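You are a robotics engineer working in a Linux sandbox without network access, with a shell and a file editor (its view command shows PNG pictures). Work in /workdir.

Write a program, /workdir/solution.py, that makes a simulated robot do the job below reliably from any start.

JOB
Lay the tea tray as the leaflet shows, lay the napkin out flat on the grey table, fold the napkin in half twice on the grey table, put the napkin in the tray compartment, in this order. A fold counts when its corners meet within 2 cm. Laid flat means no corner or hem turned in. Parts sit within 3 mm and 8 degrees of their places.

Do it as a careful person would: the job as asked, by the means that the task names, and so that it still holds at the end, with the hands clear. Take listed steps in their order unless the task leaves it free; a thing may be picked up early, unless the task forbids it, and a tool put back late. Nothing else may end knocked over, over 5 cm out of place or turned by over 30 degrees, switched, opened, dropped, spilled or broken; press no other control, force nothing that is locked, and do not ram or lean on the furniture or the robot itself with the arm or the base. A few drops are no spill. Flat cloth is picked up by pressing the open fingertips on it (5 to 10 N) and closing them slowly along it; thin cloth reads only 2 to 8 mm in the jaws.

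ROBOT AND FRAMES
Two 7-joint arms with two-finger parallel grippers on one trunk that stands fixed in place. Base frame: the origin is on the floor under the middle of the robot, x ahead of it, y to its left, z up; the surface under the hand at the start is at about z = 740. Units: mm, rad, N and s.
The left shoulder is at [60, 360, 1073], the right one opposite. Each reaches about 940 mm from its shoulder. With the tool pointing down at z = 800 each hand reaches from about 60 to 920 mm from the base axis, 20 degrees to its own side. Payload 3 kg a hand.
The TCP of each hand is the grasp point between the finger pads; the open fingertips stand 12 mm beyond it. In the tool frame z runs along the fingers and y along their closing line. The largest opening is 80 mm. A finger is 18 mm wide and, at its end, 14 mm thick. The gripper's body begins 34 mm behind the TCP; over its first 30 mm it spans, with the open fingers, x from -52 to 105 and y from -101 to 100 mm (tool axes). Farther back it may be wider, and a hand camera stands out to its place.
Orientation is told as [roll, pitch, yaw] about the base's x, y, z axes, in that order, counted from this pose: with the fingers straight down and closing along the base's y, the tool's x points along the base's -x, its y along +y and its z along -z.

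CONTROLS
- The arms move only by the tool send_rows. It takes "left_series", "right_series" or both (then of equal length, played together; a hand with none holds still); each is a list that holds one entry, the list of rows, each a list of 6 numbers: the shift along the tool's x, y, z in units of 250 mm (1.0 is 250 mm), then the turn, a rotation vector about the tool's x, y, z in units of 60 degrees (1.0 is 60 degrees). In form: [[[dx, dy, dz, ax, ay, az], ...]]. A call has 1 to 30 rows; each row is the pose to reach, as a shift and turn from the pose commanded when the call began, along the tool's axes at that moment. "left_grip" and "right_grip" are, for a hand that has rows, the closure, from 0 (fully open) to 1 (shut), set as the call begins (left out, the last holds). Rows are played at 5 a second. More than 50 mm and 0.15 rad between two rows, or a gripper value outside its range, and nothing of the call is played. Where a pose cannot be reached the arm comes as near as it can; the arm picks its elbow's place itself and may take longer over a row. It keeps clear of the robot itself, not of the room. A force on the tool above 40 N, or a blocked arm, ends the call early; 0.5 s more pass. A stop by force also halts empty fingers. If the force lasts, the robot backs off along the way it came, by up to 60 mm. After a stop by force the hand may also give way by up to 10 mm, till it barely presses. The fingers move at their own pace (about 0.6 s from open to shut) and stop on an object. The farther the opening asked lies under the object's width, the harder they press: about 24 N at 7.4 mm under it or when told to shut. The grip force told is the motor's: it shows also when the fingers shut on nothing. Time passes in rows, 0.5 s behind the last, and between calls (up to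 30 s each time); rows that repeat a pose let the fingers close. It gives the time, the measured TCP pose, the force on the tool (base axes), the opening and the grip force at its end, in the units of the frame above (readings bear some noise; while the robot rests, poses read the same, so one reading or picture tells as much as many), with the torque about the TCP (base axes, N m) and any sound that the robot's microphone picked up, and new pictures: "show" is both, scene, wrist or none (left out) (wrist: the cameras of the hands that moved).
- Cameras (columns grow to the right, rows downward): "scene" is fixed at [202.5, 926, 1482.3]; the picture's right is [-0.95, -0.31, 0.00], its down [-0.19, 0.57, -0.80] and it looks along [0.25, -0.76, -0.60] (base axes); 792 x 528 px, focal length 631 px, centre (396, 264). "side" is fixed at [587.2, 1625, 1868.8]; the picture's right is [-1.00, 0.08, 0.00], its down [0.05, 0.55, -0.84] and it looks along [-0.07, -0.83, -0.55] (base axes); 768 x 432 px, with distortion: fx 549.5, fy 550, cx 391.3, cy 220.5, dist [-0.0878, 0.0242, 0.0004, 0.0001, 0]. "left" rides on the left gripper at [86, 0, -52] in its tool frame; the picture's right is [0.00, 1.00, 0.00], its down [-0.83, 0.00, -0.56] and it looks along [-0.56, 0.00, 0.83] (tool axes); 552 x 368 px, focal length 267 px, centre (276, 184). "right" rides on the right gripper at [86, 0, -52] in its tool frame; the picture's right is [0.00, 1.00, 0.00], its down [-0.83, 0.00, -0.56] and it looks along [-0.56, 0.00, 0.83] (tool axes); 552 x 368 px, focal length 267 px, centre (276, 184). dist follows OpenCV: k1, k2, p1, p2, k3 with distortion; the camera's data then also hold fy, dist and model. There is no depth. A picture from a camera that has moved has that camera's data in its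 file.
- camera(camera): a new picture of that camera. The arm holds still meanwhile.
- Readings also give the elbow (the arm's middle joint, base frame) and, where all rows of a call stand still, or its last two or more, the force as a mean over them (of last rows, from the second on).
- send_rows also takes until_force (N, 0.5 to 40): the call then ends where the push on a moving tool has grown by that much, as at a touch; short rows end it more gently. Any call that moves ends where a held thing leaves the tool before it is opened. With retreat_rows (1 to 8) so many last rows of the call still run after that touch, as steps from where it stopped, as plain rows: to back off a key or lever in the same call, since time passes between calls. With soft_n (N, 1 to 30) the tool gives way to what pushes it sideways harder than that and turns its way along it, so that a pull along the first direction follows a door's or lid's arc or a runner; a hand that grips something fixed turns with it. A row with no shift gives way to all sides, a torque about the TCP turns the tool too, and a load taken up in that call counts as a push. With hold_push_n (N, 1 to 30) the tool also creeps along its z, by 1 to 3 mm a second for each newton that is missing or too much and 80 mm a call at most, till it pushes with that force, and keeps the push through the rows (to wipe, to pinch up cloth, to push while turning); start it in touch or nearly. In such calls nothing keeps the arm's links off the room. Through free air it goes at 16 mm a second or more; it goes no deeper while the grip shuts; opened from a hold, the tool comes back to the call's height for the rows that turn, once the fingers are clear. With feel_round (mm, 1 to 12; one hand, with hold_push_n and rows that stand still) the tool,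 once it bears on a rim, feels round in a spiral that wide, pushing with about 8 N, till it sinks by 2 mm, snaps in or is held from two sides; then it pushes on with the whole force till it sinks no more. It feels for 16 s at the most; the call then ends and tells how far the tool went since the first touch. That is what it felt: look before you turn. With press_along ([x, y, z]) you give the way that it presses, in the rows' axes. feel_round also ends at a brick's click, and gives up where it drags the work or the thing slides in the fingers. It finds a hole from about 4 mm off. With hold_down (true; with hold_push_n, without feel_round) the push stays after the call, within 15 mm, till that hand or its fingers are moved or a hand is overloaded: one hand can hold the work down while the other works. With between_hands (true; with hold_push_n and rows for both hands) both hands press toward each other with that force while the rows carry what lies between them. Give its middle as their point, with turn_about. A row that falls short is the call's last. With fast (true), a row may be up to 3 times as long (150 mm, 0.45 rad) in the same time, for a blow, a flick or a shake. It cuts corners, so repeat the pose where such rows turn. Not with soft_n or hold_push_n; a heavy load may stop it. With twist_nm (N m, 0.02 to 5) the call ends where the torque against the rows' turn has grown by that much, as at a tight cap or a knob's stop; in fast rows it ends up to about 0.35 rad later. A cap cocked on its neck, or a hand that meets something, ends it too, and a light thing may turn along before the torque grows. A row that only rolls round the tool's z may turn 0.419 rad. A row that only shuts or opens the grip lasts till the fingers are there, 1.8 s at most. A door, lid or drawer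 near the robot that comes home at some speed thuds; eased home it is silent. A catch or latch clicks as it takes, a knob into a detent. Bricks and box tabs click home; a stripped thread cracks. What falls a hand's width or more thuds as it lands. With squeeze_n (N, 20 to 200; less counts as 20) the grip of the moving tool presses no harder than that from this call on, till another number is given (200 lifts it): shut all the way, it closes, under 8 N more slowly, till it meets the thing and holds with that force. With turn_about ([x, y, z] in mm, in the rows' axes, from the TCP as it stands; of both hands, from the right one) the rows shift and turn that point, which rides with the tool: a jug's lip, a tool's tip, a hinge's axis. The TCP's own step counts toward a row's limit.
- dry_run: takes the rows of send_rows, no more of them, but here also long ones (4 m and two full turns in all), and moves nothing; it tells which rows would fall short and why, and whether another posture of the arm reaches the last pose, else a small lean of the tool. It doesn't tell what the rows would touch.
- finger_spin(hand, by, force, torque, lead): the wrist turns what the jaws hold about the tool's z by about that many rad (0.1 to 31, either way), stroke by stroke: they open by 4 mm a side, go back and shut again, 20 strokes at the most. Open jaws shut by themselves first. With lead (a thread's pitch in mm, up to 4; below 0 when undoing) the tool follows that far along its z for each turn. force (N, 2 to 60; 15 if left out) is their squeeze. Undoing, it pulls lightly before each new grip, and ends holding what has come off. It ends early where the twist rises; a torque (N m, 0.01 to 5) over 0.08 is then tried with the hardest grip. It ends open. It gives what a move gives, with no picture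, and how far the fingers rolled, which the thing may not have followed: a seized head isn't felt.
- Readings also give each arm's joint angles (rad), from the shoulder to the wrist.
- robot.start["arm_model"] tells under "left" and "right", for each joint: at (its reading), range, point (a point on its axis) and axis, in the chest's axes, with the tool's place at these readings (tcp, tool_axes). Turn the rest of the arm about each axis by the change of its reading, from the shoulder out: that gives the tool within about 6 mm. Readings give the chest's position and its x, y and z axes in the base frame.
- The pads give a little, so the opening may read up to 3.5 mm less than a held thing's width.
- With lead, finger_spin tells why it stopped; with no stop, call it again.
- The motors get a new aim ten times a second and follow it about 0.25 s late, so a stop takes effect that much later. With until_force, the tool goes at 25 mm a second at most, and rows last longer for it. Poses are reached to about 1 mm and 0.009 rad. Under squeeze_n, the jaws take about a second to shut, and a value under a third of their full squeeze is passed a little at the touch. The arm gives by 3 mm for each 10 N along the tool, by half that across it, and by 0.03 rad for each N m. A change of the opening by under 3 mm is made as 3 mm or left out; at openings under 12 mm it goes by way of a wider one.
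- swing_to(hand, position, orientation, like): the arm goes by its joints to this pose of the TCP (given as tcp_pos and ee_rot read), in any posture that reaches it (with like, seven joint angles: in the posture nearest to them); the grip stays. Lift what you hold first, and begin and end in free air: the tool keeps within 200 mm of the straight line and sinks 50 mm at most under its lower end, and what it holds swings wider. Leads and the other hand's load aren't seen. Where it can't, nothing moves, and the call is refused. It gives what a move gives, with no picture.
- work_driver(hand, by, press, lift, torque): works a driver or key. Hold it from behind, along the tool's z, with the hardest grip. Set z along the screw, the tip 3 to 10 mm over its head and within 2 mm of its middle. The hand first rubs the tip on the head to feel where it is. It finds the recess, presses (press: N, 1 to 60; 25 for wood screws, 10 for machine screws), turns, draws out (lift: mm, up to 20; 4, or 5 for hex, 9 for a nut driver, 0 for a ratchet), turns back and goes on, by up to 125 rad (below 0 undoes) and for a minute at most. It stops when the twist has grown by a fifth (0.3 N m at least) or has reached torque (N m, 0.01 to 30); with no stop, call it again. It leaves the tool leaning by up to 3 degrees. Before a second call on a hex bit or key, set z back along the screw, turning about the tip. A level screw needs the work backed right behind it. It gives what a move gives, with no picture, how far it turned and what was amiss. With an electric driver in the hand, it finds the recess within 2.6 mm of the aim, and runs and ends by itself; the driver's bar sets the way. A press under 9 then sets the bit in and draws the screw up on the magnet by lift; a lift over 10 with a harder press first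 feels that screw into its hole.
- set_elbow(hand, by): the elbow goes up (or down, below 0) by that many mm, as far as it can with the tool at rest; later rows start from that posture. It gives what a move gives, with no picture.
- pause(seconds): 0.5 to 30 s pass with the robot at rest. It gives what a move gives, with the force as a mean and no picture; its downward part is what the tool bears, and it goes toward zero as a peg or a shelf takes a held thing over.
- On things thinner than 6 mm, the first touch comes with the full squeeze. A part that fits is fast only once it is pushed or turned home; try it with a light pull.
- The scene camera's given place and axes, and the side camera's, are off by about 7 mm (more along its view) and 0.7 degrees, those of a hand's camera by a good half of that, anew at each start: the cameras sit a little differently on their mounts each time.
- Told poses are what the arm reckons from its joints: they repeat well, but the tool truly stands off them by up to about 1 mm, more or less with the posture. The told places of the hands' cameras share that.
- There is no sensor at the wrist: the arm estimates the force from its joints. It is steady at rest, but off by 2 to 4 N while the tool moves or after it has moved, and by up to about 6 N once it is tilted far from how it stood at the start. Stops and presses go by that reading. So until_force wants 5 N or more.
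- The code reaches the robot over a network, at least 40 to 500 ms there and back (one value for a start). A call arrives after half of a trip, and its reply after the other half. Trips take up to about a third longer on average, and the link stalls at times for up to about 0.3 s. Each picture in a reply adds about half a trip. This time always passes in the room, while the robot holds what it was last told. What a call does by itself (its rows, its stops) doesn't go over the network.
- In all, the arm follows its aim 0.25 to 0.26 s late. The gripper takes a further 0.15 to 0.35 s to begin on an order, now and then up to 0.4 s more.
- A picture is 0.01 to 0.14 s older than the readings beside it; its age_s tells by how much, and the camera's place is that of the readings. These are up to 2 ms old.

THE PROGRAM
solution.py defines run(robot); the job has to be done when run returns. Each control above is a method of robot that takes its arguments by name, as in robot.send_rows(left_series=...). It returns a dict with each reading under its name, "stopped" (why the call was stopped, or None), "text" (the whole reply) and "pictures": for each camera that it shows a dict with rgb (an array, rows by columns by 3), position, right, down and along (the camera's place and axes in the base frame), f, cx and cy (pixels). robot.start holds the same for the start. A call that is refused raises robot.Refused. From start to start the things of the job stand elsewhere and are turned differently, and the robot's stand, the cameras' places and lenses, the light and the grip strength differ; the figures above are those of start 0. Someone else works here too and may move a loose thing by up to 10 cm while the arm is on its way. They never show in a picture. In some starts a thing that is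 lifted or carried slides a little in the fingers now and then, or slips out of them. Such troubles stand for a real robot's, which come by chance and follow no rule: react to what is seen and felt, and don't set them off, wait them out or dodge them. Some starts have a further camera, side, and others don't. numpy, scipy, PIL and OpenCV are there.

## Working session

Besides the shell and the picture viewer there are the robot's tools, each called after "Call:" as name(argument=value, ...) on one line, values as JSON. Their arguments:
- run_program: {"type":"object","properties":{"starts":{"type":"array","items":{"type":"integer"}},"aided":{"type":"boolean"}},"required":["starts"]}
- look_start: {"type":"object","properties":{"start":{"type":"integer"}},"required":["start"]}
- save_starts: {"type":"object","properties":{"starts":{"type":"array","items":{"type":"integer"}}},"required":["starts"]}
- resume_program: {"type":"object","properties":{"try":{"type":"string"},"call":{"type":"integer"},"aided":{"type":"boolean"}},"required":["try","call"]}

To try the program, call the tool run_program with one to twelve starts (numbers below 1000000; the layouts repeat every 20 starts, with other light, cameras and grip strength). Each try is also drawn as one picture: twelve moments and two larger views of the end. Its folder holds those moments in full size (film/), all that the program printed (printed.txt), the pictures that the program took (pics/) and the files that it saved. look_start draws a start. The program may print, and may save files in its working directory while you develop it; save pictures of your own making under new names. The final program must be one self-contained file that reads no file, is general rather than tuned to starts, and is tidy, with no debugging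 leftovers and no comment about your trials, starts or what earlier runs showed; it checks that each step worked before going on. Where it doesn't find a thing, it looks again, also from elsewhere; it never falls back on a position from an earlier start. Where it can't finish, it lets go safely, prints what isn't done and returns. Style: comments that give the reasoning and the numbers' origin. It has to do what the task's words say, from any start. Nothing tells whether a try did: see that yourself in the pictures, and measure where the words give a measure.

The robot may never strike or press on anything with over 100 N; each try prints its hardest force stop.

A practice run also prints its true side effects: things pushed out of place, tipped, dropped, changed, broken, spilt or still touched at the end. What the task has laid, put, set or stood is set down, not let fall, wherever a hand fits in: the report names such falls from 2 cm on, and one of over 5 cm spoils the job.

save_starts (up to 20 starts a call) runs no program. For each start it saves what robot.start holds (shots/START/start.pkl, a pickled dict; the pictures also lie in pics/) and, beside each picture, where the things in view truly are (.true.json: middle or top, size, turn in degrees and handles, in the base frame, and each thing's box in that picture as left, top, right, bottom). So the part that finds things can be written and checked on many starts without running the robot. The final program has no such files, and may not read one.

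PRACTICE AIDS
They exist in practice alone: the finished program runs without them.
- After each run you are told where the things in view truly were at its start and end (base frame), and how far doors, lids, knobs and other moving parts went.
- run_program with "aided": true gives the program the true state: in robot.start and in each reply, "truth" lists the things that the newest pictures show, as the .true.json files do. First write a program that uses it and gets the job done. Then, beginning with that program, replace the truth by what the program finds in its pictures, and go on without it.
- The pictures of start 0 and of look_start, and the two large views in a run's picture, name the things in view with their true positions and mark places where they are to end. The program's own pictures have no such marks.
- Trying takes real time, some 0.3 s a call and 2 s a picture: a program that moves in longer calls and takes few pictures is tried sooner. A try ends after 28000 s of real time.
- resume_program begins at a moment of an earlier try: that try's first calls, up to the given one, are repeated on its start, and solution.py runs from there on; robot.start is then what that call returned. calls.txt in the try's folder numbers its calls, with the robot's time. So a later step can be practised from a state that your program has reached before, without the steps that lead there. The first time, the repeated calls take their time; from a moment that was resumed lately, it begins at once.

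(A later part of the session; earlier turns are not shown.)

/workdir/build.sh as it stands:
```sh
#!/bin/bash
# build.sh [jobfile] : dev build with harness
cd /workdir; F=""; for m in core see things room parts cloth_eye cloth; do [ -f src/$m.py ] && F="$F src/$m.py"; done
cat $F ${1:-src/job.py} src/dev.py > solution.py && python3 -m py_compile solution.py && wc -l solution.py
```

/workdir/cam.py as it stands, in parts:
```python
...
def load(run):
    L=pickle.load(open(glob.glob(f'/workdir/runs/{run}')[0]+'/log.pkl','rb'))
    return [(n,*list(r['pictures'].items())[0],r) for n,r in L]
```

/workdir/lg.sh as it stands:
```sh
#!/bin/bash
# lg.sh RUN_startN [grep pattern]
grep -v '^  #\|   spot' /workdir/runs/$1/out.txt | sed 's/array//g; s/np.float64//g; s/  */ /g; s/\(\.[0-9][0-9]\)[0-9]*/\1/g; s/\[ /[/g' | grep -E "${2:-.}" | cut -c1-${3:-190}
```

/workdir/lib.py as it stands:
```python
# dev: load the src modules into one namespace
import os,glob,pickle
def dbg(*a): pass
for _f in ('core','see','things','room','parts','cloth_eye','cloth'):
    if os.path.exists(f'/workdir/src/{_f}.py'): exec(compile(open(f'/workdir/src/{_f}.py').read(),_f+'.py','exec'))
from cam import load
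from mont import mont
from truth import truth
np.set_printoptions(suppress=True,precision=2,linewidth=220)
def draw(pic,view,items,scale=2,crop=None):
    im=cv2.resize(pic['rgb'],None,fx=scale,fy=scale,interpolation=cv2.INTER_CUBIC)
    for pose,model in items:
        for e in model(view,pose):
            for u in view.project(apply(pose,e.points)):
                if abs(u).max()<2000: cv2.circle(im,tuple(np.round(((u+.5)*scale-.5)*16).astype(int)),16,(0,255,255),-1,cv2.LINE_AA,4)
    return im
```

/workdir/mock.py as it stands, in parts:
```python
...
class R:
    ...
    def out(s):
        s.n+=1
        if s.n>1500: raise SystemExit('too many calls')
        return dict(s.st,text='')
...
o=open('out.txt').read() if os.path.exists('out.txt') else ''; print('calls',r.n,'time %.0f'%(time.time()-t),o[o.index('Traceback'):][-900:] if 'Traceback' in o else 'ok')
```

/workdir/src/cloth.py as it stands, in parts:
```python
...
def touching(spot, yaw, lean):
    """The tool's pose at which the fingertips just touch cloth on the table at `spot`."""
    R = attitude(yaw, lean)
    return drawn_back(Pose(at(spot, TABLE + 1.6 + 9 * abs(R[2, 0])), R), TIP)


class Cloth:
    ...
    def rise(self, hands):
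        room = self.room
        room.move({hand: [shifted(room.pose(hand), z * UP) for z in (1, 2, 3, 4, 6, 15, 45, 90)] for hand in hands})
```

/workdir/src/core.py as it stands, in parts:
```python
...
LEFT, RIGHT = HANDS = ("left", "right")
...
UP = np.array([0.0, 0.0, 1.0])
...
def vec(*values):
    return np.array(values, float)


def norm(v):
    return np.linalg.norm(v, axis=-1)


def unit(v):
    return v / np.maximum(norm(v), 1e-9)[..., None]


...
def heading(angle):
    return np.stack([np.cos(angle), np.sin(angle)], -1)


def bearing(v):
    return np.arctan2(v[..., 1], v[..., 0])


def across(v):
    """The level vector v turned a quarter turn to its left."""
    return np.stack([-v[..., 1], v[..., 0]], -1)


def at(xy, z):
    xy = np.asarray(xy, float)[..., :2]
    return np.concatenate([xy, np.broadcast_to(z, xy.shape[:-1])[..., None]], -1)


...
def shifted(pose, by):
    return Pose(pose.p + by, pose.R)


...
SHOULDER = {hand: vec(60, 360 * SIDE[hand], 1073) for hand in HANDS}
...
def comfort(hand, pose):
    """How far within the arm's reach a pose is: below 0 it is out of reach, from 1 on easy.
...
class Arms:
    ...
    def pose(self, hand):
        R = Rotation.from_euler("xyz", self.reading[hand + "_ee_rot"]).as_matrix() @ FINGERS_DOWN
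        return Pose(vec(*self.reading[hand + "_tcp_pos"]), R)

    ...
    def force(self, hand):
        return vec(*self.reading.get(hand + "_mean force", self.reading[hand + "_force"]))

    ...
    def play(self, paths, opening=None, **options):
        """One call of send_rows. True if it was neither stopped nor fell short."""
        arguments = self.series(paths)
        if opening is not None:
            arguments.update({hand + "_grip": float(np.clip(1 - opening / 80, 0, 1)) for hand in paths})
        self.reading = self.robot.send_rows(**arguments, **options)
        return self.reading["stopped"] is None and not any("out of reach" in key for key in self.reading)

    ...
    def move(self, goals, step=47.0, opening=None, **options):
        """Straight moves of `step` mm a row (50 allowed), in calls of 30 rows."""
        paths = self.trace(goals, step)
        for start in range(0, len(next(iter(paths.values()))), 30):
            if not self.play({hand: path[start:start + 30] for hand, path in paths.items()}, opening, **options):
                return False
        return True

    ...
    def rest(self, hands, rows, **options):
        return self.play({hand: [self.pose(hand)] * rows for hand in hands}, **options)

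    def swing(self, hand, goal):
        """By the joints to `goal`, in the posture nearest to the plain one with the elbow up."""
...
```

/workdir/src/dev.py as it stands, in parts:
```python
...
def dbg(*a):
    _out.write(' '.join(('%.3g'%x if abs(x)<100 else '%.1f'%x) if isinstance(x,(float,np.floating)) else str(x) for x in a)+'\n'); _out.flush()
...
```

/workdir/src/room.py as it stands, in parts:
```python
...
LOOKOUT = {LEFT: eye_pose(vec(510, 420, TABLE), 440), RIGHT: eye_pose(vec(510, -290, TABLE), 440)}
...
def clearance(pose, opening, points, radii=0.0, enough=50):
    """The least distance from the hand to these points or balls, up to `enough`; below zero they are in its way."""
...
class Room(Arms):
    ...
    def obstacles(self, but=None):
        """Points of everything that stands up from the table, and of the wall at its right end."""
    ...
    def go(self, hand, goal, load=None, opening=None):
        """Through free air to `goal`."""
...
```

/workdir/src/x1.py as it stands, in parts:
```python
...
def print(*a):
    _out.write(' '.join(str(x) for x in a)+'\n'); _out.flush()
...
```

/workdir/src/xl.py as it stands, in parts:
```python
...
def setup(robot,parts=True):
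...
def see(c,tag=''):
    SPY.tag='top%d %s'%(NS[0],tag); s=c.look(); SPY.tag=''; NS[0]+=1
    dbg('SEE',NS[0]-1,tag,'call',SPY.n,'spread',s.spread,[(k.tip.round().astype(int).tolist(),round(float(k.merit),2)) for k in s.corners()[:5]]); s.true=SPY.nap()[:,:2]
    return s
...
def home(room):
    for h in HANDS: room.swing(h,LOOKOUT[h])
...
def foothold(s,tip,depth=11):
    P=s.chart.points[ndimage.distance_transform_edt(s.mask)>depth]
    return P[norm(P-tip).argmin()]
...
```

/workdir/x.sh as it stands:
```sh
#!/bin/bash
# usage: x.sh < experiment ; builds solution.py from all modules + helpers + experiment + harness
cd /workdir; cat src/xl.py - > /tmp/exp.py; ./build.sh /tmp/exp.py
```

Call:
run_program(starts=[2,4,13,14,17,18], aided=true)

```text
start 2: the program ran to its end; ended at 281 s after 136 calls; force stops 2, the hardest at 40 N; side effects: none; picture: runs/030_start2/film.png
truly, at the start (base frame, mm): tea tray middle [515.0, -254.0, 752.0], turned 79.0 degrees; clay teapot middle [615.0, 443.0, 779.0], turned 145.0 degrees; tea infuser middle [436.0, 505.0, 773.0], turned -90.0 degrees; teapot lid middle [485.0, 409.0, 763.0], turned -137.0 degrees; cup saucer middle [383.0, 351.0, 756.0], turned -161.0 degrees; tea cup middle [361.0, 426.0, 769.0], turned -144.0 degrees; napkin middle [503.0, 99.0, 762.0], its own corners [[417.0, 90.0, 741.0], [461.0, 169.0, 741.0], [540.0, 165.0, 741.0], [539.0, -22.0, 741.0]], 25% lying open; grey table top [635.0, 58.0, 740.0], turned 90.0 degrees; tray compartment top [569.0, -265.0, 748.0], turned 79.0 degrees; leaflet middle [841.0, 131.0, 873.0], turned -86.0 degrees; white parts board middle [483.0, 425.0, 744.0], turned -76.0 degrees
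truly, at the end (base frame, mm): tea tray middle [515.0, -254.0, 752.0], turned 79.0 degrees; clay teapot middle [615.0, 443.0, 779.0], turned 145.0 degrees; tea infuser middle [436.0, 505.0, 773.0], turned -90.0 degrees; teapot lid middle [485.0, 409.0, 763.0], turned -137.0 degrees; cup saucer middle [383.0, 351.0, 756.0], turned -161.0 degrees; tea cup middle [361.0, 426.0, 769.0], turned -144.0 degrees; napkin middle [470.0, 69.0, 742.0], its own corners [[324.0, -102.0, 741.0], [343.0, 207.0, 741.0], [610.0, 243.0, 753.0], [643.0, -66.0, 741.0]], 90% lying open; grey table top [635.0, 58.0, 740.0], turned 90.0 degrees; tray compartment top [569.0, -265.0, 748.0], turned 79.0 degrees; leaflet middle [841.0, 131.0, 873.0], turned -86.0 degrees; white parts board middle [483.0, 425.0, 744.0], turned -76.0 degrees

start 4: the program ran to its end; ended at 304 s after 139 calls; force stops 0; side effects: none; picture: runs/030_start4/film.png
truly, at the start (base frame, mm): tea tray middle [487.0, -267.0, 752.0], turned -155.0 degrees; clay teapot middle [574.0, 445.0, 779.0], turned -70.0 degrees; tea infuser middle [434.0, 510.0, 773.0], turned -89.0 degrees; teapot lid middle [435.0, 426.0, 763.0], turned -89.0 degrees; cup saucer middle [319.0, 388.0, 756.0], turned 29.0 degrees; tea cup middle [351.0, 514.0, 769.0], turned -89.0 degrees; napkin middle [508.0, 66.0, 761.0], its own corners [[414.0, 42.0, 741.0], [453.0, 141.0, 741.0], [524.0, 125.0, 743.0], [541.0, -47.0, 741.0]], 28% lying open; grey table top [585.0, 58.0, 740.0], turned 90.0 degrees; tray compartment top [464.0, -217.0, 748.0], turned -155.0 degrees; leaflet middle [809.0, 93.0, 873.0], turned -90.0 degrees
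truly, at the end (base frame, mm): tea tray middle [487.0, -267.0, 752.0], turned -155.0 degrees; clay teapot middle [574.0, 445.0, 779.0], turned -70.0 degrees; tea infuser middle [434.0, 510.0, 773.0], turned -89.0 degrees; teapot lid middle [435.0, 426.0, 763.0], turned -89.0 degrees; cup saucer middle [319.0, 388.0, 756.0], turned 29.0 degrees; tea cup middle [351.0, 514.0, 769.0], turned -89.0 degrees; napkin middle [431.0, 149.0, 742.0], its own corners [[270.0, 1.0, 741.0], [287.0, 302.0, 741.0], [591.0, 314.0, 745.0], [591.0, -3.0, 741.0]], 93% lying open; grey table top [585.0, 58.0, 740.0], turned 90.0 degrees; tray compartment top [464.0, -217.0, 748.0], turned -155.0 degrees; leaflet middle [809.0, 93.0, 873.0], turned -90.0 degrees; white parts board middle [449.0, 469.0, 744.0], turned -89.0 degrees

start 13: the program ran to its end; ended at 303 s after 142 calls; force stops 1, the hardest at 40 N; side effects: none; picture: runs/030_start13/film.png
truly, at the start (base frame, mm): tea tray middle [512.0, -479.0, 752.0], turned 5.0 degrees; clay teapot middle [593.0, 273.0, 776.0], turned 35.0 degrees; tea infuser middle [342.0, 188.0, 773.0], turned 162.0 degrees; teapot lid middle [436.0, 341.0, 761.0], turned -153.0 degrees; cup saucer middle [319.0, 268.0, 756.0], turned -97.0 degrees; tea cup middle [321.0, 371.0, 763.0], turned -172.0 degrees; napkin middle [526.0, -53.0, 757.0], its own corners [[439.0, -66.0, 741.0], [486.0, 32.0, 741.0], [578.0, 22.0, 747.0], [536.0, -169.0, 741.0]], 26% lying open; grey table top [585.0, -92.0, 740.0], turned 90.0 degrees; tray compartment top [516.0, -534.0, 748.0], turned 5.0 degrees; leaflet middle [770.0, -33.0, 873.0], turned -93.0 degrees; white parts board middle [435.0, 242.0, 744.0], turned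 -95.0 degrees
truly, at the end (base frame, mm): tea tray middle [512.0, -479.0, 752.0], turned 5.0 degrees; clay teapot middle [593.0, 273.0, 776.0], turned 35.0 degrees; tea infuser middle [342.0, 188.0, 773.0], turned 162.0 degrees; teapot lid middle [436.0, 341.0, 761.0], turned -153.0 degrees; cup saucer middle [319.0, 268.0, 756.0], turned -97.0 degrees; tea cup middle [321.0, 371.0, 763.0], turned -172.0 degrees; napkin middle [412.0, -111.0, 742.0], its own corners [[269.0, -254.0, 741.0], [230.0, 19.0, 740.0], [550.0, 69.0, 741.0], [592.0, -255.0, 741.0]], 94% lying open; grey table top [585.0, -92.0, 740.0], turned 90.0 degrees; tray compartment top [516.0, -534.0, 748.0], turned 5.0 degrees; leaflet middle [770.0, -33.0, 873.0], turned -93.0 degrees; white parts board middle [435.0, 242.0, 744.0], turned -95.0 degrees

start 14: the program ran to its end; ended at 290 s after 150 calls; force stops 4, the hardest at 40 N; side effects: none; picture: runs/030_start14/film.png
truly, at the start (base frame, mm): tea tray middle [461.0, -254.0, 752.0], turned -140.0 degrees; clay teapot middle [557.0, 378.0, 776.0], turned 45.0 degrees; tea infuser middle [435.0, 451.0, 773.0], turned -4.0 degrees; teapot lid middle [304.0, 462.0, 763.0], turned -14.0 degrees; cup saucer middle [357.0, 383.0, 756.0], turned 85.0 degrees; tea cup middle [306.0, 591.0, 762.0], turned 98.0 degrees; napkin middle [465.0, 148.0, 761.0], its own corners [[376.0, 139.0, 741.0], [393.0, 242.0, 741.0], [484.0, 214.0, 741.0], [492.0, 15.0, 741.0]], 28% lying open; grey table top [585.0, 108.0, 740.0], turned 90.0 degrees; tray compartment top [426.0, -212.0, 748.0], turned -140.0 degrees; leaflet middle [822.0, 89.0, 873.0], turned -90.0 degrees; white parts board middle [437.0, 476.0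, 744.0], turned -86.0 degrees
truly, at the end (base frame, mm): tea tray middle [461.0, -254.0, 752.0], turned -140.0 degrees; clay teapot middle [557.0, 378.0, 776.0], turned 45.0 degrees; tea infuser middle [435.0, 451.0, 773.0], turned -4.0 degrees; teapot lid middle [304.0, 462.0, 763.0], turned -14.0 degrees; cup saucer middle [357.0, 383.0, 756.0], turned 85.0 degrees; tea cup middle [306.0, 591.0, 762.0], turned 98.0 degrees; napkin middle [429.0, 152.0, 741.0], its own corners [[269.0, -10.0, 741.0], [268.0, 304.0, 741.0], [590.0, 320.0, 742.0], [589.0, 4.0, 741.0]], 95% lying open; grey table top [585.0, 108.0, 740.0], turned 90.0 degrees; tray compartment top [426.0, -212.0, 748.0], turned -140.0 degrees; leaflet middle [822.0, 89.0, 873.0], turned -90.0 degrees; white parts board middle [437.0, 476.0, 744.0], turned -86.0 degrees

start 17: the program ran to its end; ended at 259 s after 122 calls; force stops 1, the hardest at 40 N; side effects: none; picture: runs/030_start17/film.png
truly, at the start (base frame, mm): tea tray middle [471.0, -337.0, 752.0], turned -73.0 degrees; clay teapot middle [577.0, 449.0, 779.0], turned 123.0 degrees; tea infuser middle [450.0, 445.0, 773.0], turned 44.0 degrees; teapot lid middle [533.0, 282.0, 763.0], turned 82.0 degrees; cup saucer middle [298.0, 273.0, 748.0], turned 162.0 degrees; tea cup middle [340.0, 421.0, 769.0], turned -66.0 degrees; napkin middle [511.0, 36.0, 759.0], its own corners [[425.0, 22.0, 741.0], [467.0, 114.0, 741.0], [571.0, 110.0, 741.0], [547.0, -93.0, 741.0]], 25% lying open; grey table top [585.0, 8.0, 740.0], turned 90.0 degrees; tray compartment top [419.0, -353.0, 748.0], turned -73.0 degrees; leaflet middle [752.0, 77.0, 873.0], turned -86.0 degrees; white parts board middle [470.0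, 365.0, 744.0], turned -86.0 degrees
truly, at the end (base frame, mm): tea tray middle [471.0, -337.0, 752.0], turned -73.0 degrees; clay teapot middle [577.0, 449.0, 779.0], turned 123.0 degrees; tea infuser middle [450.0, 445.0, 773.0], turned 44.0 degrees; teapot lid middle [533.0, 282.0, 763.0], turned 82.0 degrees; cup saucer middle [298.0, 273.0, 748.0], turned 162.0 degrees; tea cup middle [340.0, 421.0, 769.0], turned -66.0 degrees; napkin middle [411.0, 29.0, 744.0], its own corners [[274.0, -44.0, 741.0], [318.0, 170.0, 741.0], [575.0, 189.0, 743.0], [536.0, -126.0, 741.0]], 74% lying open; grey table top [585.0, 8.0, 740.0], turned 90.0 degrees; tray compartment top [419.0, -353.0, 748.0], turned -73.0 degrees; leaflet middle [752.0, 77.0, 873.0], turned -86.0 degrees; white parts board middle [470.0, 365.0, 744.0], turned -86.0 degrees

start 18: the program ran to its end; ended at 283 s after 137 calls; force stops 1, the hardest at 40 N; side effects: none; picture: runs/030_start18/film.png
truly, at the start (base frame, mm): tea tray middle [530.0, -303.0, 752.0], turned 163.0 degrees; clay teapot middle [626.0, 449.0, 779.0], turned -149.0 degrees; tea infuser middle [468.0, 487.0, 773.0], turned -1.0 degrees; teapot lid middle [492.0, 337.0, 763.0], turned 88.0 degrees; cup saucer middle [415.0, 356.0, 756.0], turned -87.0 degrees; tea cup middle [337.0, 418.0, 763.0], turned -44.0 degrees; napkin middle [519.0, 101.0, 761.0], its own corners [[427.0, 98.0, 741.0], [463.0, 197.0, 741.0], [544.0, 165.0, 741.0], [595.0, -29.0, 741.0]], 28% lying open; grey table top [635.0, 58.0, 740.0], turned 90.0 degrees; tray compartment top [546.0, -250.0, 748.0], turned 163.0 degrees; leaflet middle [842.0, 113.0, 873.0], turned -84.0 degrees; white parts board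 middle [510.0, 406.0, 744.0], turned -87.0 degrees
truly, at the end (base frame, mm): tea tray middle [530.0, -303.0, 752.0], turned 163.0 degrees; clay teapot middle [626.0, 449.0, 779.0], turned -149.0 degrees; tea infuser middle [468.0, 487.0, 773.0], turned -1.0 degrees; teapot lid middle [492.0, 337.0, 763.0], turned 88.0 degrees; cup saucer middle [415.0, 356.0, 756.0], turned -87.0 degrees; tea cup middle [337.0, 418.0, 763.0], turned -44.0 degrees; napkin middle [464.0, 106.0, 741.0], its own corners [[291.0, -42.0, 741.0], [321.0, 270.0, 744.0], [637.0, 259.0, 746.0], [611.0, -50.0, 741.0]], 93% lying open; grey table top [635.0, 58.0, 740.0], turned 90.0 degrees; tray compartment top [546.0, -250.0, 748.0], turned 163.0 degrees; white parts board middle [510.0, 406.0, 744.0], turned -87.0 degrees; leaflet middle [842.0, 113.0, 873.0], turned -84.0 degrees
```

```bash
cd /workdir; for s in 2 13 14 17 18; do echo == $s; grep -E -B1 "passed its|blocked|reach|FAILED|Error|Failed" runs/030_start$s/out.txt | sed "s/'like': \[[^]]*\]//; s/the force on the tool passed.*/40N/" | cut -c1-230 | grep -v '^--'; done; python3 tops.py 030 "" 5: 0.6
```

```text
== 2
  #68 send_rows   L[357.4,230.0,755.8][0.0,0.25,0.0] w0.0 F[-0.1,-0.3,9.3] R[375.2,-9.8,753.8][0.0,0.0,1.58] w0.0 F[-0.3,0.7,4.1] t146.3   rt233 
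  #69 send_rows {'hold_push_n': 6}  L[358.3,229.8,756.0][0.0,0.25,0.0] w0.0 F[-5.07,4.59,46.4] R[375.2,-9.7,754.0][0.0,0.0,1.58] w0.0 F[-0.3,1.17,2.71] t147.2 stopped in row 2 (left hand): 40N
  #103 camera {'camera': 'scene'}    rt350 
  #104 send_rows {'hold_push_n': 6}  L[320.3,220.3,755.8][-0.0,0.25,0.0] w0.0 F[3.4,1.0,9.0] R[313.8,-6.2,754.1][0.0,-0.0,1.57] w0.0 F[-1.2,-0.1,0.6] t214.4 stopped in row 5 (left hand): 40N
  #117 send_rows   L[328.7,236.0,755.5][0.0,0.25,-0.52] w0.0 F[-3.0,0.9,31.3] R[554.8,-63.7,753.6][-0.0,0.0,1.05] w0.0 F[-0.1,-0.8,2.7] t242.4   rt405 
FAILED something is in the way of the hand
== 13
  #105 camera {'camera': 'scene'}    rt380 
  #106 send_rows {'hold_push_n': 6}  L[278.4,15.9,753.8][-0.01,0.0,-1.57] w0.0 F[1.1,1.6,-0.3] R[282.4,-213.3,756.1][-0.0,0.5,0.0] w0.0 F[-2.5,-0.7,13.0] t224.1 stopped in row 7 (right hand): 40N
== 14
  #57 send_rows {'left_grip': 1.0, 'right_grip': 1.0}  L[297.5,303.7,760.6][0.0,0.5,-0.0] w0.0 F[1.4,-0.4,1.7] R[405.1,98.1,757.4][-0.0,0.0,1.57] w0.0 F[1.2,-0.6,0.4] t119.4   rt182 
  #58 send_rows   L[300.5,304.0,757.2][-0.0,0.5,0.0] w0.0 F[1.7,-0.2,2.1] R[406.9,100.3,754.6][-0.0,0.0,1.57] w0.0 F[0.8,-0.3,1.2] t121.8 stopped in row 4 (left hand): 40N
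  #59 send_rows {'hold_push_n': 6}  L[300.6,303.6,756.5][-0.01,0.5,-0.0] w0.0 F[1.0,0.78,8.48] R[406.9,100.9,754.6][-0.0,0.0,1.57] w0.0 F[0.48,-1.39,4.7] t123.3 stopped in row 3 (left hand): 40N
  #111 camera {'camera': 'scene'}    rt342 
  #112 send_rows {'hold_push_n': 6}  L[271.4,281.0,756.4][0.0,0.5,0.0] w0.0 F[0.6,-0.8,1.5] R[263.1,59.1,754.1][-0.01,0.0,1.57] w0.0 F[0.5,-0.2,1.7] t218.9 stopped in row 4 (left hand): 40N
  #140 send_rows {'left_grip': 1.0, 'right_grip': 1.0}  L[281.6,287.0,761.1][0.0,0.5,0.0] w0.0 F[0.9,-1.0,1.2] R[281.8,-8.3,758.0][0.0,0.0,1.58] w0.0 F[1.2,0.3,1.5] t274.1   rt429 
  #141 send_rows   L[283.6,286.9,756.2][0.0,0.5,0.0] w0.0 F[-0.1,-0.4,2.2] R[282.3,-7.6,754.5][0.0,-0.0,1.57] w0.0 F[0.9,1.3,1.3] t276.0 stopped in row 4 (left hand): 40N
== 17
  #27 send_rows {'hold_push_n': 6}  L[602.6,99.3,754.1][0.0,-0.0,0.0] w0.0 F[0.9,0.72,5.84] R[583.6,-102.9,754.6][0.0,-0.0,1.57] w0.0 F[0.06,-2.38,6.11] t63.0   rt104 
  #28 send_rows {'hold_push_n': 6}  L[594.7,171.1,752.1][-0.0,-0.0,-0.35] w0.0 F[2.3,1.6,-0.9] R[584.7,-102.3,755.0][0.0,0.0,1.57] w0.0 F[0.6,-2.8,-0.1] t65.3 stopped in row 7 (left hand): 40N
== 18
  #86 send_rows   L[345.1,243.7,755.5][-0.0,0.25,-0.52] w0.0 F[-4.6,-0.1,37.3] R[571.0,-49.7,753.3][0.0,-0.0,1.05] w0.0 F[0.7,1.0,2.8] t176.6   rt269 
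FAILED something is in the way of the hand
  #104 camera {'camera': 'scene'}    rt331 
  #105 send_rows {'hold_push_n': 6}  L[312.0,232.0,755.1][-0.0,0.24,-0.53] w0.0 F[0.5,0.1,14.0] R[312.0,-15.1,753.4][-0.0,0.0,1.57] w0.0 F[-1.3,-0.2,2.3] t212.3 stopped in row 4 (left hand): 40N
```

View /workdir/v/a.jpg

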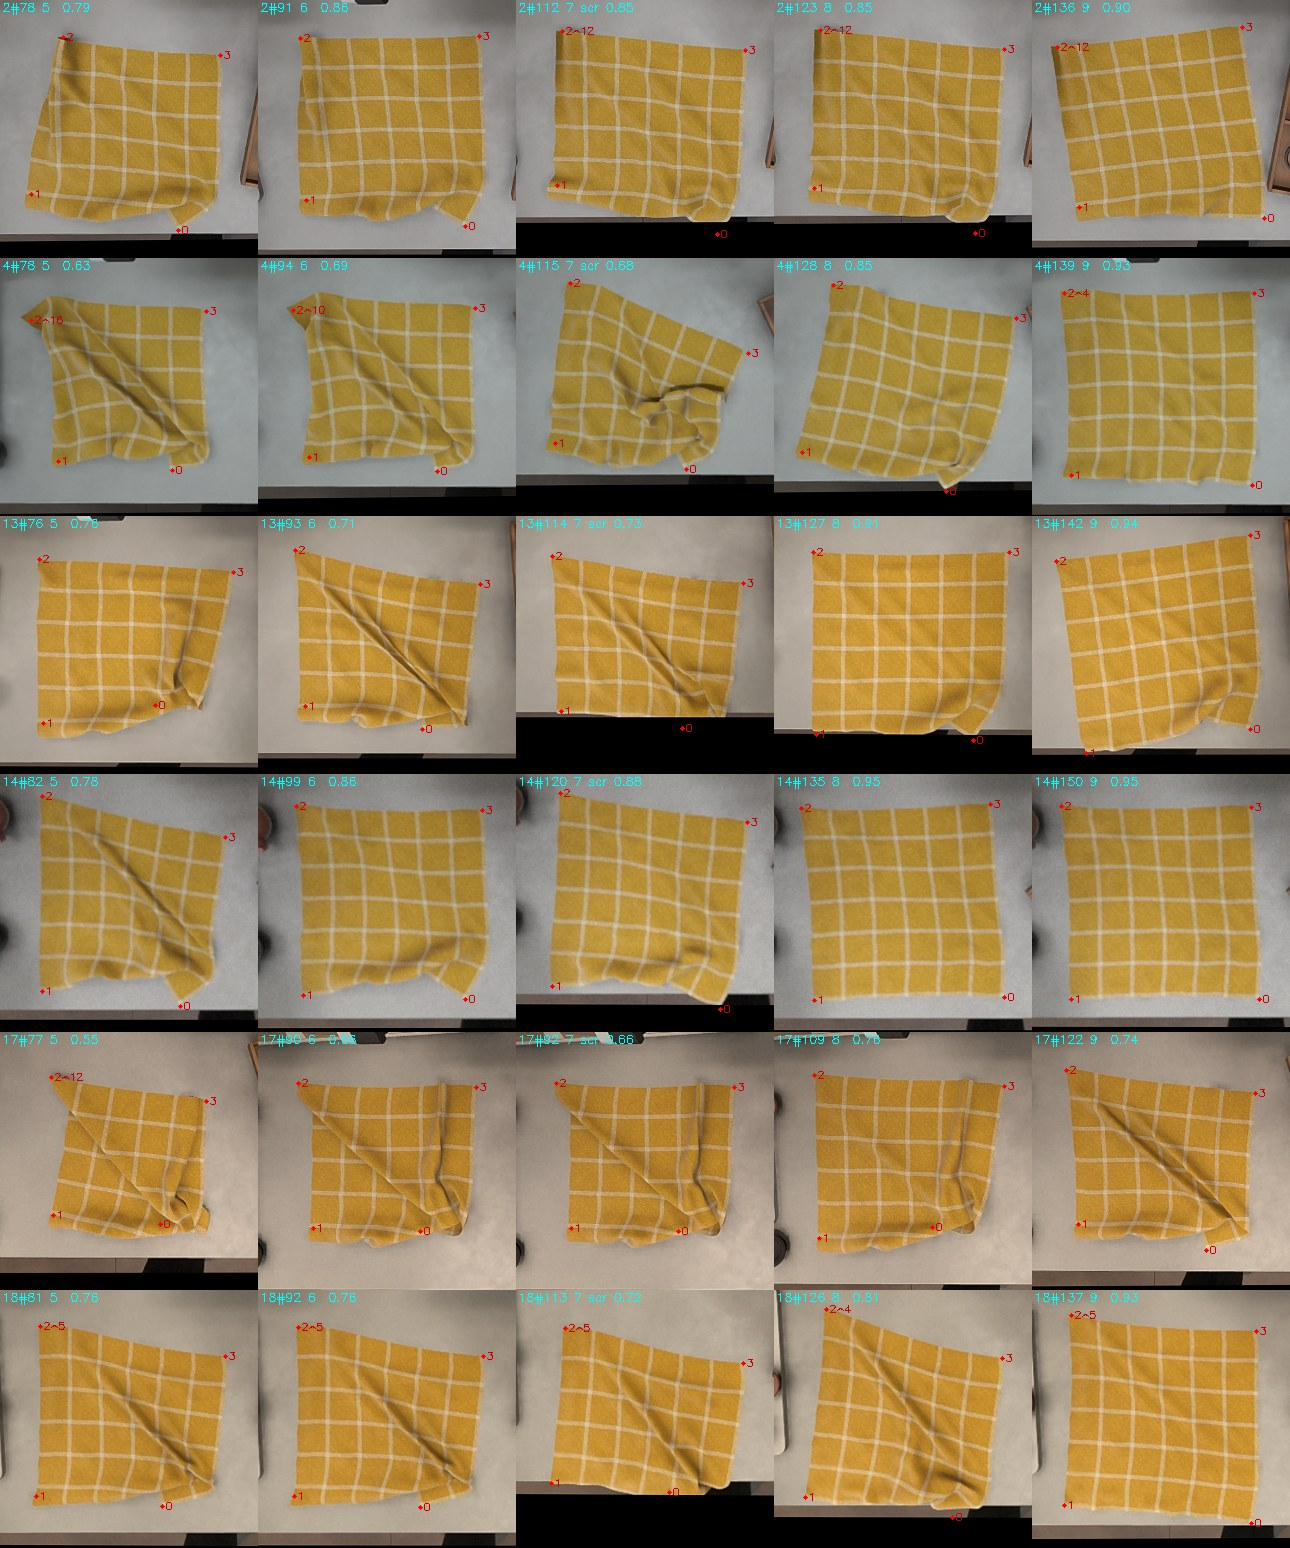

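```bash
cd /workdir; python3 - <<'E'
import pickle
for s in (2,13,14,18):
    L=pickle.load(open(f'runs/030_start{s}/log.pkl','rb'))
    for n,r in L:
        if 'over' in n: st=r['state']; print(s,n,st['left_tcp_pos'],st['left_joint angles'],st['left_force'],st['right_joint angles'])
S=pickle.load(open('shots/0/start.pkl','rb')); print([j['range'] for j in S['arm_model']['left']['joints']] if 'joints' in S['arm_model']['left'] else S['arm_model']['left'])
E
grep -h PIC runs/030_*/out.txt
./x.sh <<'E'
def run(robot):
    room,c=setup(robot); home(room); s=see(c)
    spot=foothold(s,s.true[3],14)
    for h,sp,lean in ((LEFT,(340,220),.25),(LEFT,(620,200),.25),(LEFT,(620,200),0),(RIGHT,spot,.25),(RIGHT,spot,0)):
        p=touching(vec(*sp),0,(lean,0)); room.go(h,shifted(p,60*UP),opening=0); room.move({h:[shifted(p,4*UP)]*3},opening=0); o=[]
        for z in (1,0,-1,-2,-3,-4):
            ok=room.play({h:[shifted(p,z*UP)]*3}); o.append((z,round(room.pose(h).p[2],1),room.reading[h+'_force'][2],room.force(h)[2],ok))
            if not ok: break
        dbg('T',h,sp,lean,p.p[2],np.array(o,float).tolist(),room.reading[h+'_joint angles'])
        for i in range(2): room.rest([h],3,hold_push_n=6); dbg('H',room.pose(h).p[2],room.reading[h+'_force'],room.force(h),room.reading['stopped'])
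        c.rise([h]); room.go(h,LOOKOUT[h])
E
python3 mock.py 030_2
```

```text
2 #102 over [303.2, 220.2, 757.1] [0.176, 0.246, 0.297, 2.892, 0.192, 0.243, 0.283] [1.3, -0.8, 0.7] [0.951, 0.417, 0.014, 2.581, -0.03, 0.14, -0.576]
13 #104 over [250.4, 15.5, 753.4] [0.97, 0.377, 0.054, 2.681, -0.173, 0.087, -0.377] [1.9, 1.4, 6.7] [0.354, 0.241, 0.18, 2.843, 0.41, 0.541, 0.134]
14 #110 over [257.0, 281.4, 756.5] [0.07, 0.222, 0.223, 2.927, 0.199, 0.489, 0.103] [1.0, -0.3, 1.0] [1.182, 0.459, -0.028, 2.478, 0.035, 0.202, -0.447]
18 #103 over [303.0, 232.7, 756.3] [0.421, 0.232, 0.042, 2.901, -0.091, 0.253, 0.023] [-0.3, -0.9, -0.5] [0.974, 0.407, -0.009, 2.606, 0.002, 0.131, -0.609]
{'at': [0.21817, -0.06999, 0.08954, 2.12721, 0.00681, 1.08367, 0.30421], 'range': [[-2.86234, 2.86234], [-1.72788, 1.72788], [-2.86234, 2.86234], [0.10472, 3.03687], [-2.86234, 2.86234], [-0.57596, 3.12414], [-3.64774, 2.07694]], 'point': [[60.0, 360.0, 0.0], [60.0, 360.0, 0.0], [38.4, 364.8, 315.2], [116.9, 339.8, 321.0], [477.3, 226.0, 214.2], [477.3, 226.0, 214.2], [561.3, 199.7, 107.3]], 'axis': [[0.0, 0.0, -1.0], [0.2165, 0.9763, 0.0], [0.0682, -0.0151, -0.9976], [0.3027, 0.9531, 0.0062], [-0.8432, 0.2648, 0.4678], [0.2997, 0.954, 0.0002], [-0.0003, -0.0001, 1.0]], 'slides': [False, False, False, False, False, False, False], 'tcp': [561.3, 199.7, 7.3], 'tool_axes': [[-1.0, 0.0002, -0.0003], [0.0002, 1.0, 0.0001], [0.0003, 0.0001, -1.0]]}
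PIC over call 104 [250.4  15.5 753.4] w 0 [244.0, 31.0, 680.0]
PIC over call 110 [257.  281.4 756.5] w 0 [246.0, 308.0, 741.0]
PIC over call 103 [303.  232.7 756.3] w 0 [284.0, 256.0, 688.0]
PIC over call 102 [303.2 220.2 757.1] w 0 [327.0, 240.0, 741.0]
PIC over call 105 [260.1 248.3 765.8] w 0 [261.0, 269.0, 741.0]
1617 solution.py
calls 73 time 1 ok
```

Call:
run_program(starts=[2], aided=true)

```text
start 2: the program ran to its end; ended at 116 s after 73 calls; force stops 1, the hardest at 40 N; side effects: none; picture: runs/031_start2/film.png
truly, at the start (base frame, mm): tea tray middle [515.0, -254.0, 752.0], turned 79.0 degrees; clay teapot middle [615.0, 443.0, 779.0], turned 145.0 degrees; tea infuser middle [436.0, 505.0, 773.0], turned -90.0 degrees; teapot lid middle [485.0, 409.0, 763.0], turned -137.0 degrees; cup saucer middle [383.0, 351.0, 756.0], turned -161.0 degrees; tea cup middle [361.0, 426.0, 769.0], turned -144.0 degrees; napkin middle [503.0, 99.0, 762.0], its own corners [[417.0, 90.0, 741.0], [461.0, 169.0, 741.0], [540.0, 165.0, 741.0], [539.0, -22.0, 741.0]], 25% lying open; grey table top [635.0, 58.0, 740.0], turned 90.0 degrees; tray compartment top [569.0, -265.0, 748.0], turned 79.0 degrees; leaflet middle [841.0, 131.0, 873.0], turned -86.0 degrees; white parts board middle [483.0, 425.0, 744.0], turned -76.0 degrees
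truly, at the end (base frame, mm): tea tray middle [515.0, -254.0, 752.0], turned 79.0 degrees; clay teapot middle [615.0, 443.0, 779.0], turned 145.0 degrees; tea infuser middle [436.0, 505.0, 773.0], turned -90.0 degrees; teapot lid middle [485.0, 409.0, 763.0], turned -137.0 degrees; cup saucer middle [383.0, 351.0, 756.0], turned -161.0 degrees; tea cup middle [361.0, 426.0, 769.0], turned -144.0 degrees; napkin middle [503.0, 99.0, 762.0], its own corners [[417.0, 90.0, 741.0], [461.0, 169.0, 741.0], [540.0, 166.0, 741.0], [537.0, -24.0, 741.0]], 26% lying open; grey table top [635.0, 58.0, 740.0], turned 90.0 degrees; tray compartment top [569.0, -265.0, 748.0], turned 79.0 degrees; white parts board middle [483.0, 425.0, 744.0], turned -76.0 degrees
```

```bash
cd /workdir; ./lg.sh 031_start2 '^T|^H' 400
```

```text
T left (340, 220) 0.25 755.5 [[1.0, 757.3, 1.4, 1.28, 1.0], [0.0, 755.2, -0.6, -0.63, 1.0], [-1.0, 754.7, -0.9, -0.65, 1.0], [-2.0, 754.3, -0.8, -0.8, 0.0]] [-0.19, 0.34, 0.49, 2.78, -0.3, 0.31, 0.58]
H 754.2 [0.5, -0.5, 6.4] [0.5 -0.4 5.9] None
H 754.2 [0.5, -0.5, 6.6] [0.5 -0.4 6.5] None
T left (620, 200) 0.25 755.5 [[1.0, 756.2, -0.3, -0.36, 1.0], [0.0, 755.1, -0.2, -0.25, 1.0], [-1.0, 755.2, 0.7, 0.72, 1.0], [-2.0, 754.1, 2.7, 2.49, 1.0], [-3.0, 754.2, 9.3, 9.39, 1.0], [-4.0, 754.1, 17.8, 17.75, 1.0]] [0.24, 0.72, 0.02, 1.84, 0.07, 0.81, 0.20]
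H 754.2 [-2.3, 0.0, 5.3] [-3.2 -1. 8. ] None
H 754.2 [-0.7, -1.2, 6.4] [-1.1 -0.8 6.1] None
T left (620, 200) 0 753.6 [[1.0, 754.6, 0.1, 0.07, 1.0], [0.0, 753.5, 0.7, 0.34, 1.0], [-1.0, 753.4, 0.3, 0.59, 1.0], [-2.0, 752.6, 3.4, 3.18, 1.0], [-3.0, 752.5, 8.3, 8.41, 1.0], [-4.0, 752.5, 15.2, 15.25, 1.0]] [0.35, 0.66, -0.06, 2.04, 0.09, 0.43, 0.20]
H 752.5 [0.6, 1.5, 6.2] [0.1 1.7 7.3] None
H 752.5 [0.5, 1.6, 6.2] [0.6 1.6 6.2] None
T right [545. -5.] 0.25 755.5 [[1.0, 756.6, -0.3, -0.42, 1.0], [0.0, 755.7, 0.5, 0.67, 1.0], [-1.0, 755.5, 2.0, 1.78, 1.0], [-2.0, 755.4, 6.0, 5.9, 1.0], [-3.0, 755.4, 12.0, 12.23, 1.0], [-4.0, 755.2, 20.7, 20.73, 1.0]] [0.30, 0.78, 0.31, 1.79, -0.12, 0.80, 0.65]
H 755.4 [-0.8, 0.6, 5.8] [-1.2 -0. 8.8] None
H 755.3 [-1.6, -0.3, 8.2] [-1.4 0. 7.3] None
T right [545. -5.] 0 753.6 [[1.0, 754.9, -0.1, -0.16, 1.0], [0.0, 754.1, -0.4, -0.29, 1.0], [-1.0, 753.7, 2.9, 2.91, 1.0], [-2.0, 753.6, 7.5, 7.51, 1.0], [-3.0, 753.6, 12.0, 12.0, 1.0], [-4.0, 753.5, 19.9, 19.84, 1.0]] [0.62, 0.69, 0.01, 1.97, -0.01, 0.47, 0.64]
H 753.6 [0.1, 1.5, 5.1] [-0.4 1.4 8.2] None
H 753.6 [0.6, 1.3, 5.3] [0.2 1.2 5.8] None
```

```bash
cd /workdir; ./x.sh <<'E'
def run(robot):
    room,c=setup(robot); home(room); h=RIGHT
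    for r in (240,280,320,350,380):
      sp=SHOULDER[h][:2]+r*heading(0.62 if r<250 else 0.8); out=unit(sp-SHOULDER[h][:2])
      for name,lean in (('0',0*out),('o.5',-.5*out),('o.85',-.85*out),('l.6',.6*across(out)),('r.6',-.6*across(out)),('ol.8',.8*unit(across(out)-out))):
        yaw=bearing(-lean) if norm(lean) else 0.8
        p=touching(sp,yaw,lean)
        if comfort(h,p)<0 or comfort(h,shifted(p,40*UP))<-.1: dbg('T',r,name,'no',comfort(h,p)); continue
        if clearance(p,0,room.obstacles('napkin'))<3: dbg('T',r,name,'obst'); continue
        if not (room.swing(h,shifted(p,110*UP+at(70*out,0))) and room.move({h:[shifted(p,25*UP)]*3+[shifted(p,4*UP)]*2},opening=0)): dbg('T',r,name,'unreach'); continue
        ok=[room.move({h:shifted(p,-3*UP)},step=2)]; F=[room.force(h)[2]]
        for i in range(2):
            if ok[-1]: ok.append(room.rest([h],8,hold_push_n=6)); F+=[room.reading[h+'_force'][2],room.force(h)[2]]
        dbg('T',r,name,ok,np.array(F),room.reading[h+'_joint angles'])
        room.move({h:[shifted(p,25*UP),shifted(p,110*UP+at(70*out,0))]})
E
python3 mock.py 030_13; grep -c "True" /tmp/m_start13/out.txt; grep -E "^T.*(no|obst)" /tmp/m_start13/out.txt
python3 - <<'E'
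import re,glob,numpy as np
R=[]
for f in glob.glob('runs/02[68]_*/out.txt')+glob.glob('runs/030_*/out.txt'):
    for l in open(f):
        if 'hold_push' in l:
            for h,p,r in re.findall(r' ([LR])\[(.*?)\]\[(.*?)\]',l):
                p=eval(p);r=eval(r); d=np.hypot(p[0]-60,p[1]-(360 if h=='L' else -360))
                if d<400: R.append((round(d),round(np.hypot(*r[:2]),2),int('(%s hand): the force'%{'L':'left','R':'right'}[h] in l)))
print(' '.join('%d/%.2g%s'%(a,b,'!'*c) for a,b,c in sorted(R)))
E
```

```text
1621 solution.py
calls 44 time 0 ok
7
T 240 0 no -0.599
T 240 o.5 no -3.06
T 240 o.85 no -5.06
T 240 l.6 no -0.286
T 240 r.6 no -0.0134
T 240 ol.8 no -1.39
T 280 0 no -0.042
T 280 o.5 no -2.45
T 280 o.85 no -4.52
T 280 l.6 no -0.186
T 280 ol.8 no -1.52
T 320 o.5 no -1.94
T 320 o.85 no -4.01
T 320 l.6 no -0.108
T 320 ol.8 no -1.41
T 350 o.5 no -1.6
T 350 o.85 no -3.65
T 350 l.6 no -0.059
T 350 ol.8 no -1.27
T 380 o.5 no -1.3
T 380 o.85 no -3.32
T 380 l.6 no -0.0173
T 380 ol.8 no -1.11
212/0.5 226/0.5! 229/0.5 232/0.5 236/0.5 238/0.5 240/0.5 241/0.5 241/0.5 242/0.5 245/0.5 247/0.5 247/0.5! 249/0.49! 252/0.5 253/0.49 261/0.5 262/0.5 266/0.5! 272/0.5 274/0.24 279/0.24 281/0.25 283/0.24! 285/0.25 287/0.25 287/0.25 288/0.5 289/0.25 289/0.25 291/0.5 292/0.5 295/0.25! 297/0.25 297/0.25 298/0.25 298/0.25 299/0.25 299/0.5 301/0.25 303/0.25 304/0.25 304/0.25 304/0.25 304/0.25 305/0.25 306/0.25 306/0.25 307/0.25 308/0.24 310/0.25 310/0.25! 320/0.5 321/0 322/0.24 325/0.24 325/0.25! 329/0.5 339/0.25 340/0 342/0 347/0 347/0 350/0 351/0 352/0 352/0.01 353/0 353/0.25 353/0.25 358/0.25 358/0.25 364/0.24 365/0.25 365/0.25 365/0.25 367/0 370/0 370/0 370/0.01 370/0.25 370/0.25 375/0.25 376/0.01 376/0.01 376/0.01 377/0 377/0.01 378/0 381/0 381/0! 383/0.25 384/0 385/0 385/0.01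 387/0 387/0.25 388/0.25 390/0 391/0 392/0 393/0 394/0 396/0 398/0 399/0 399/0 399/0.01
```

```bash
cd /workdir; python3 tops.py 030 2,4,13,17,18 :5 0.7
```

```text
(no output)
```

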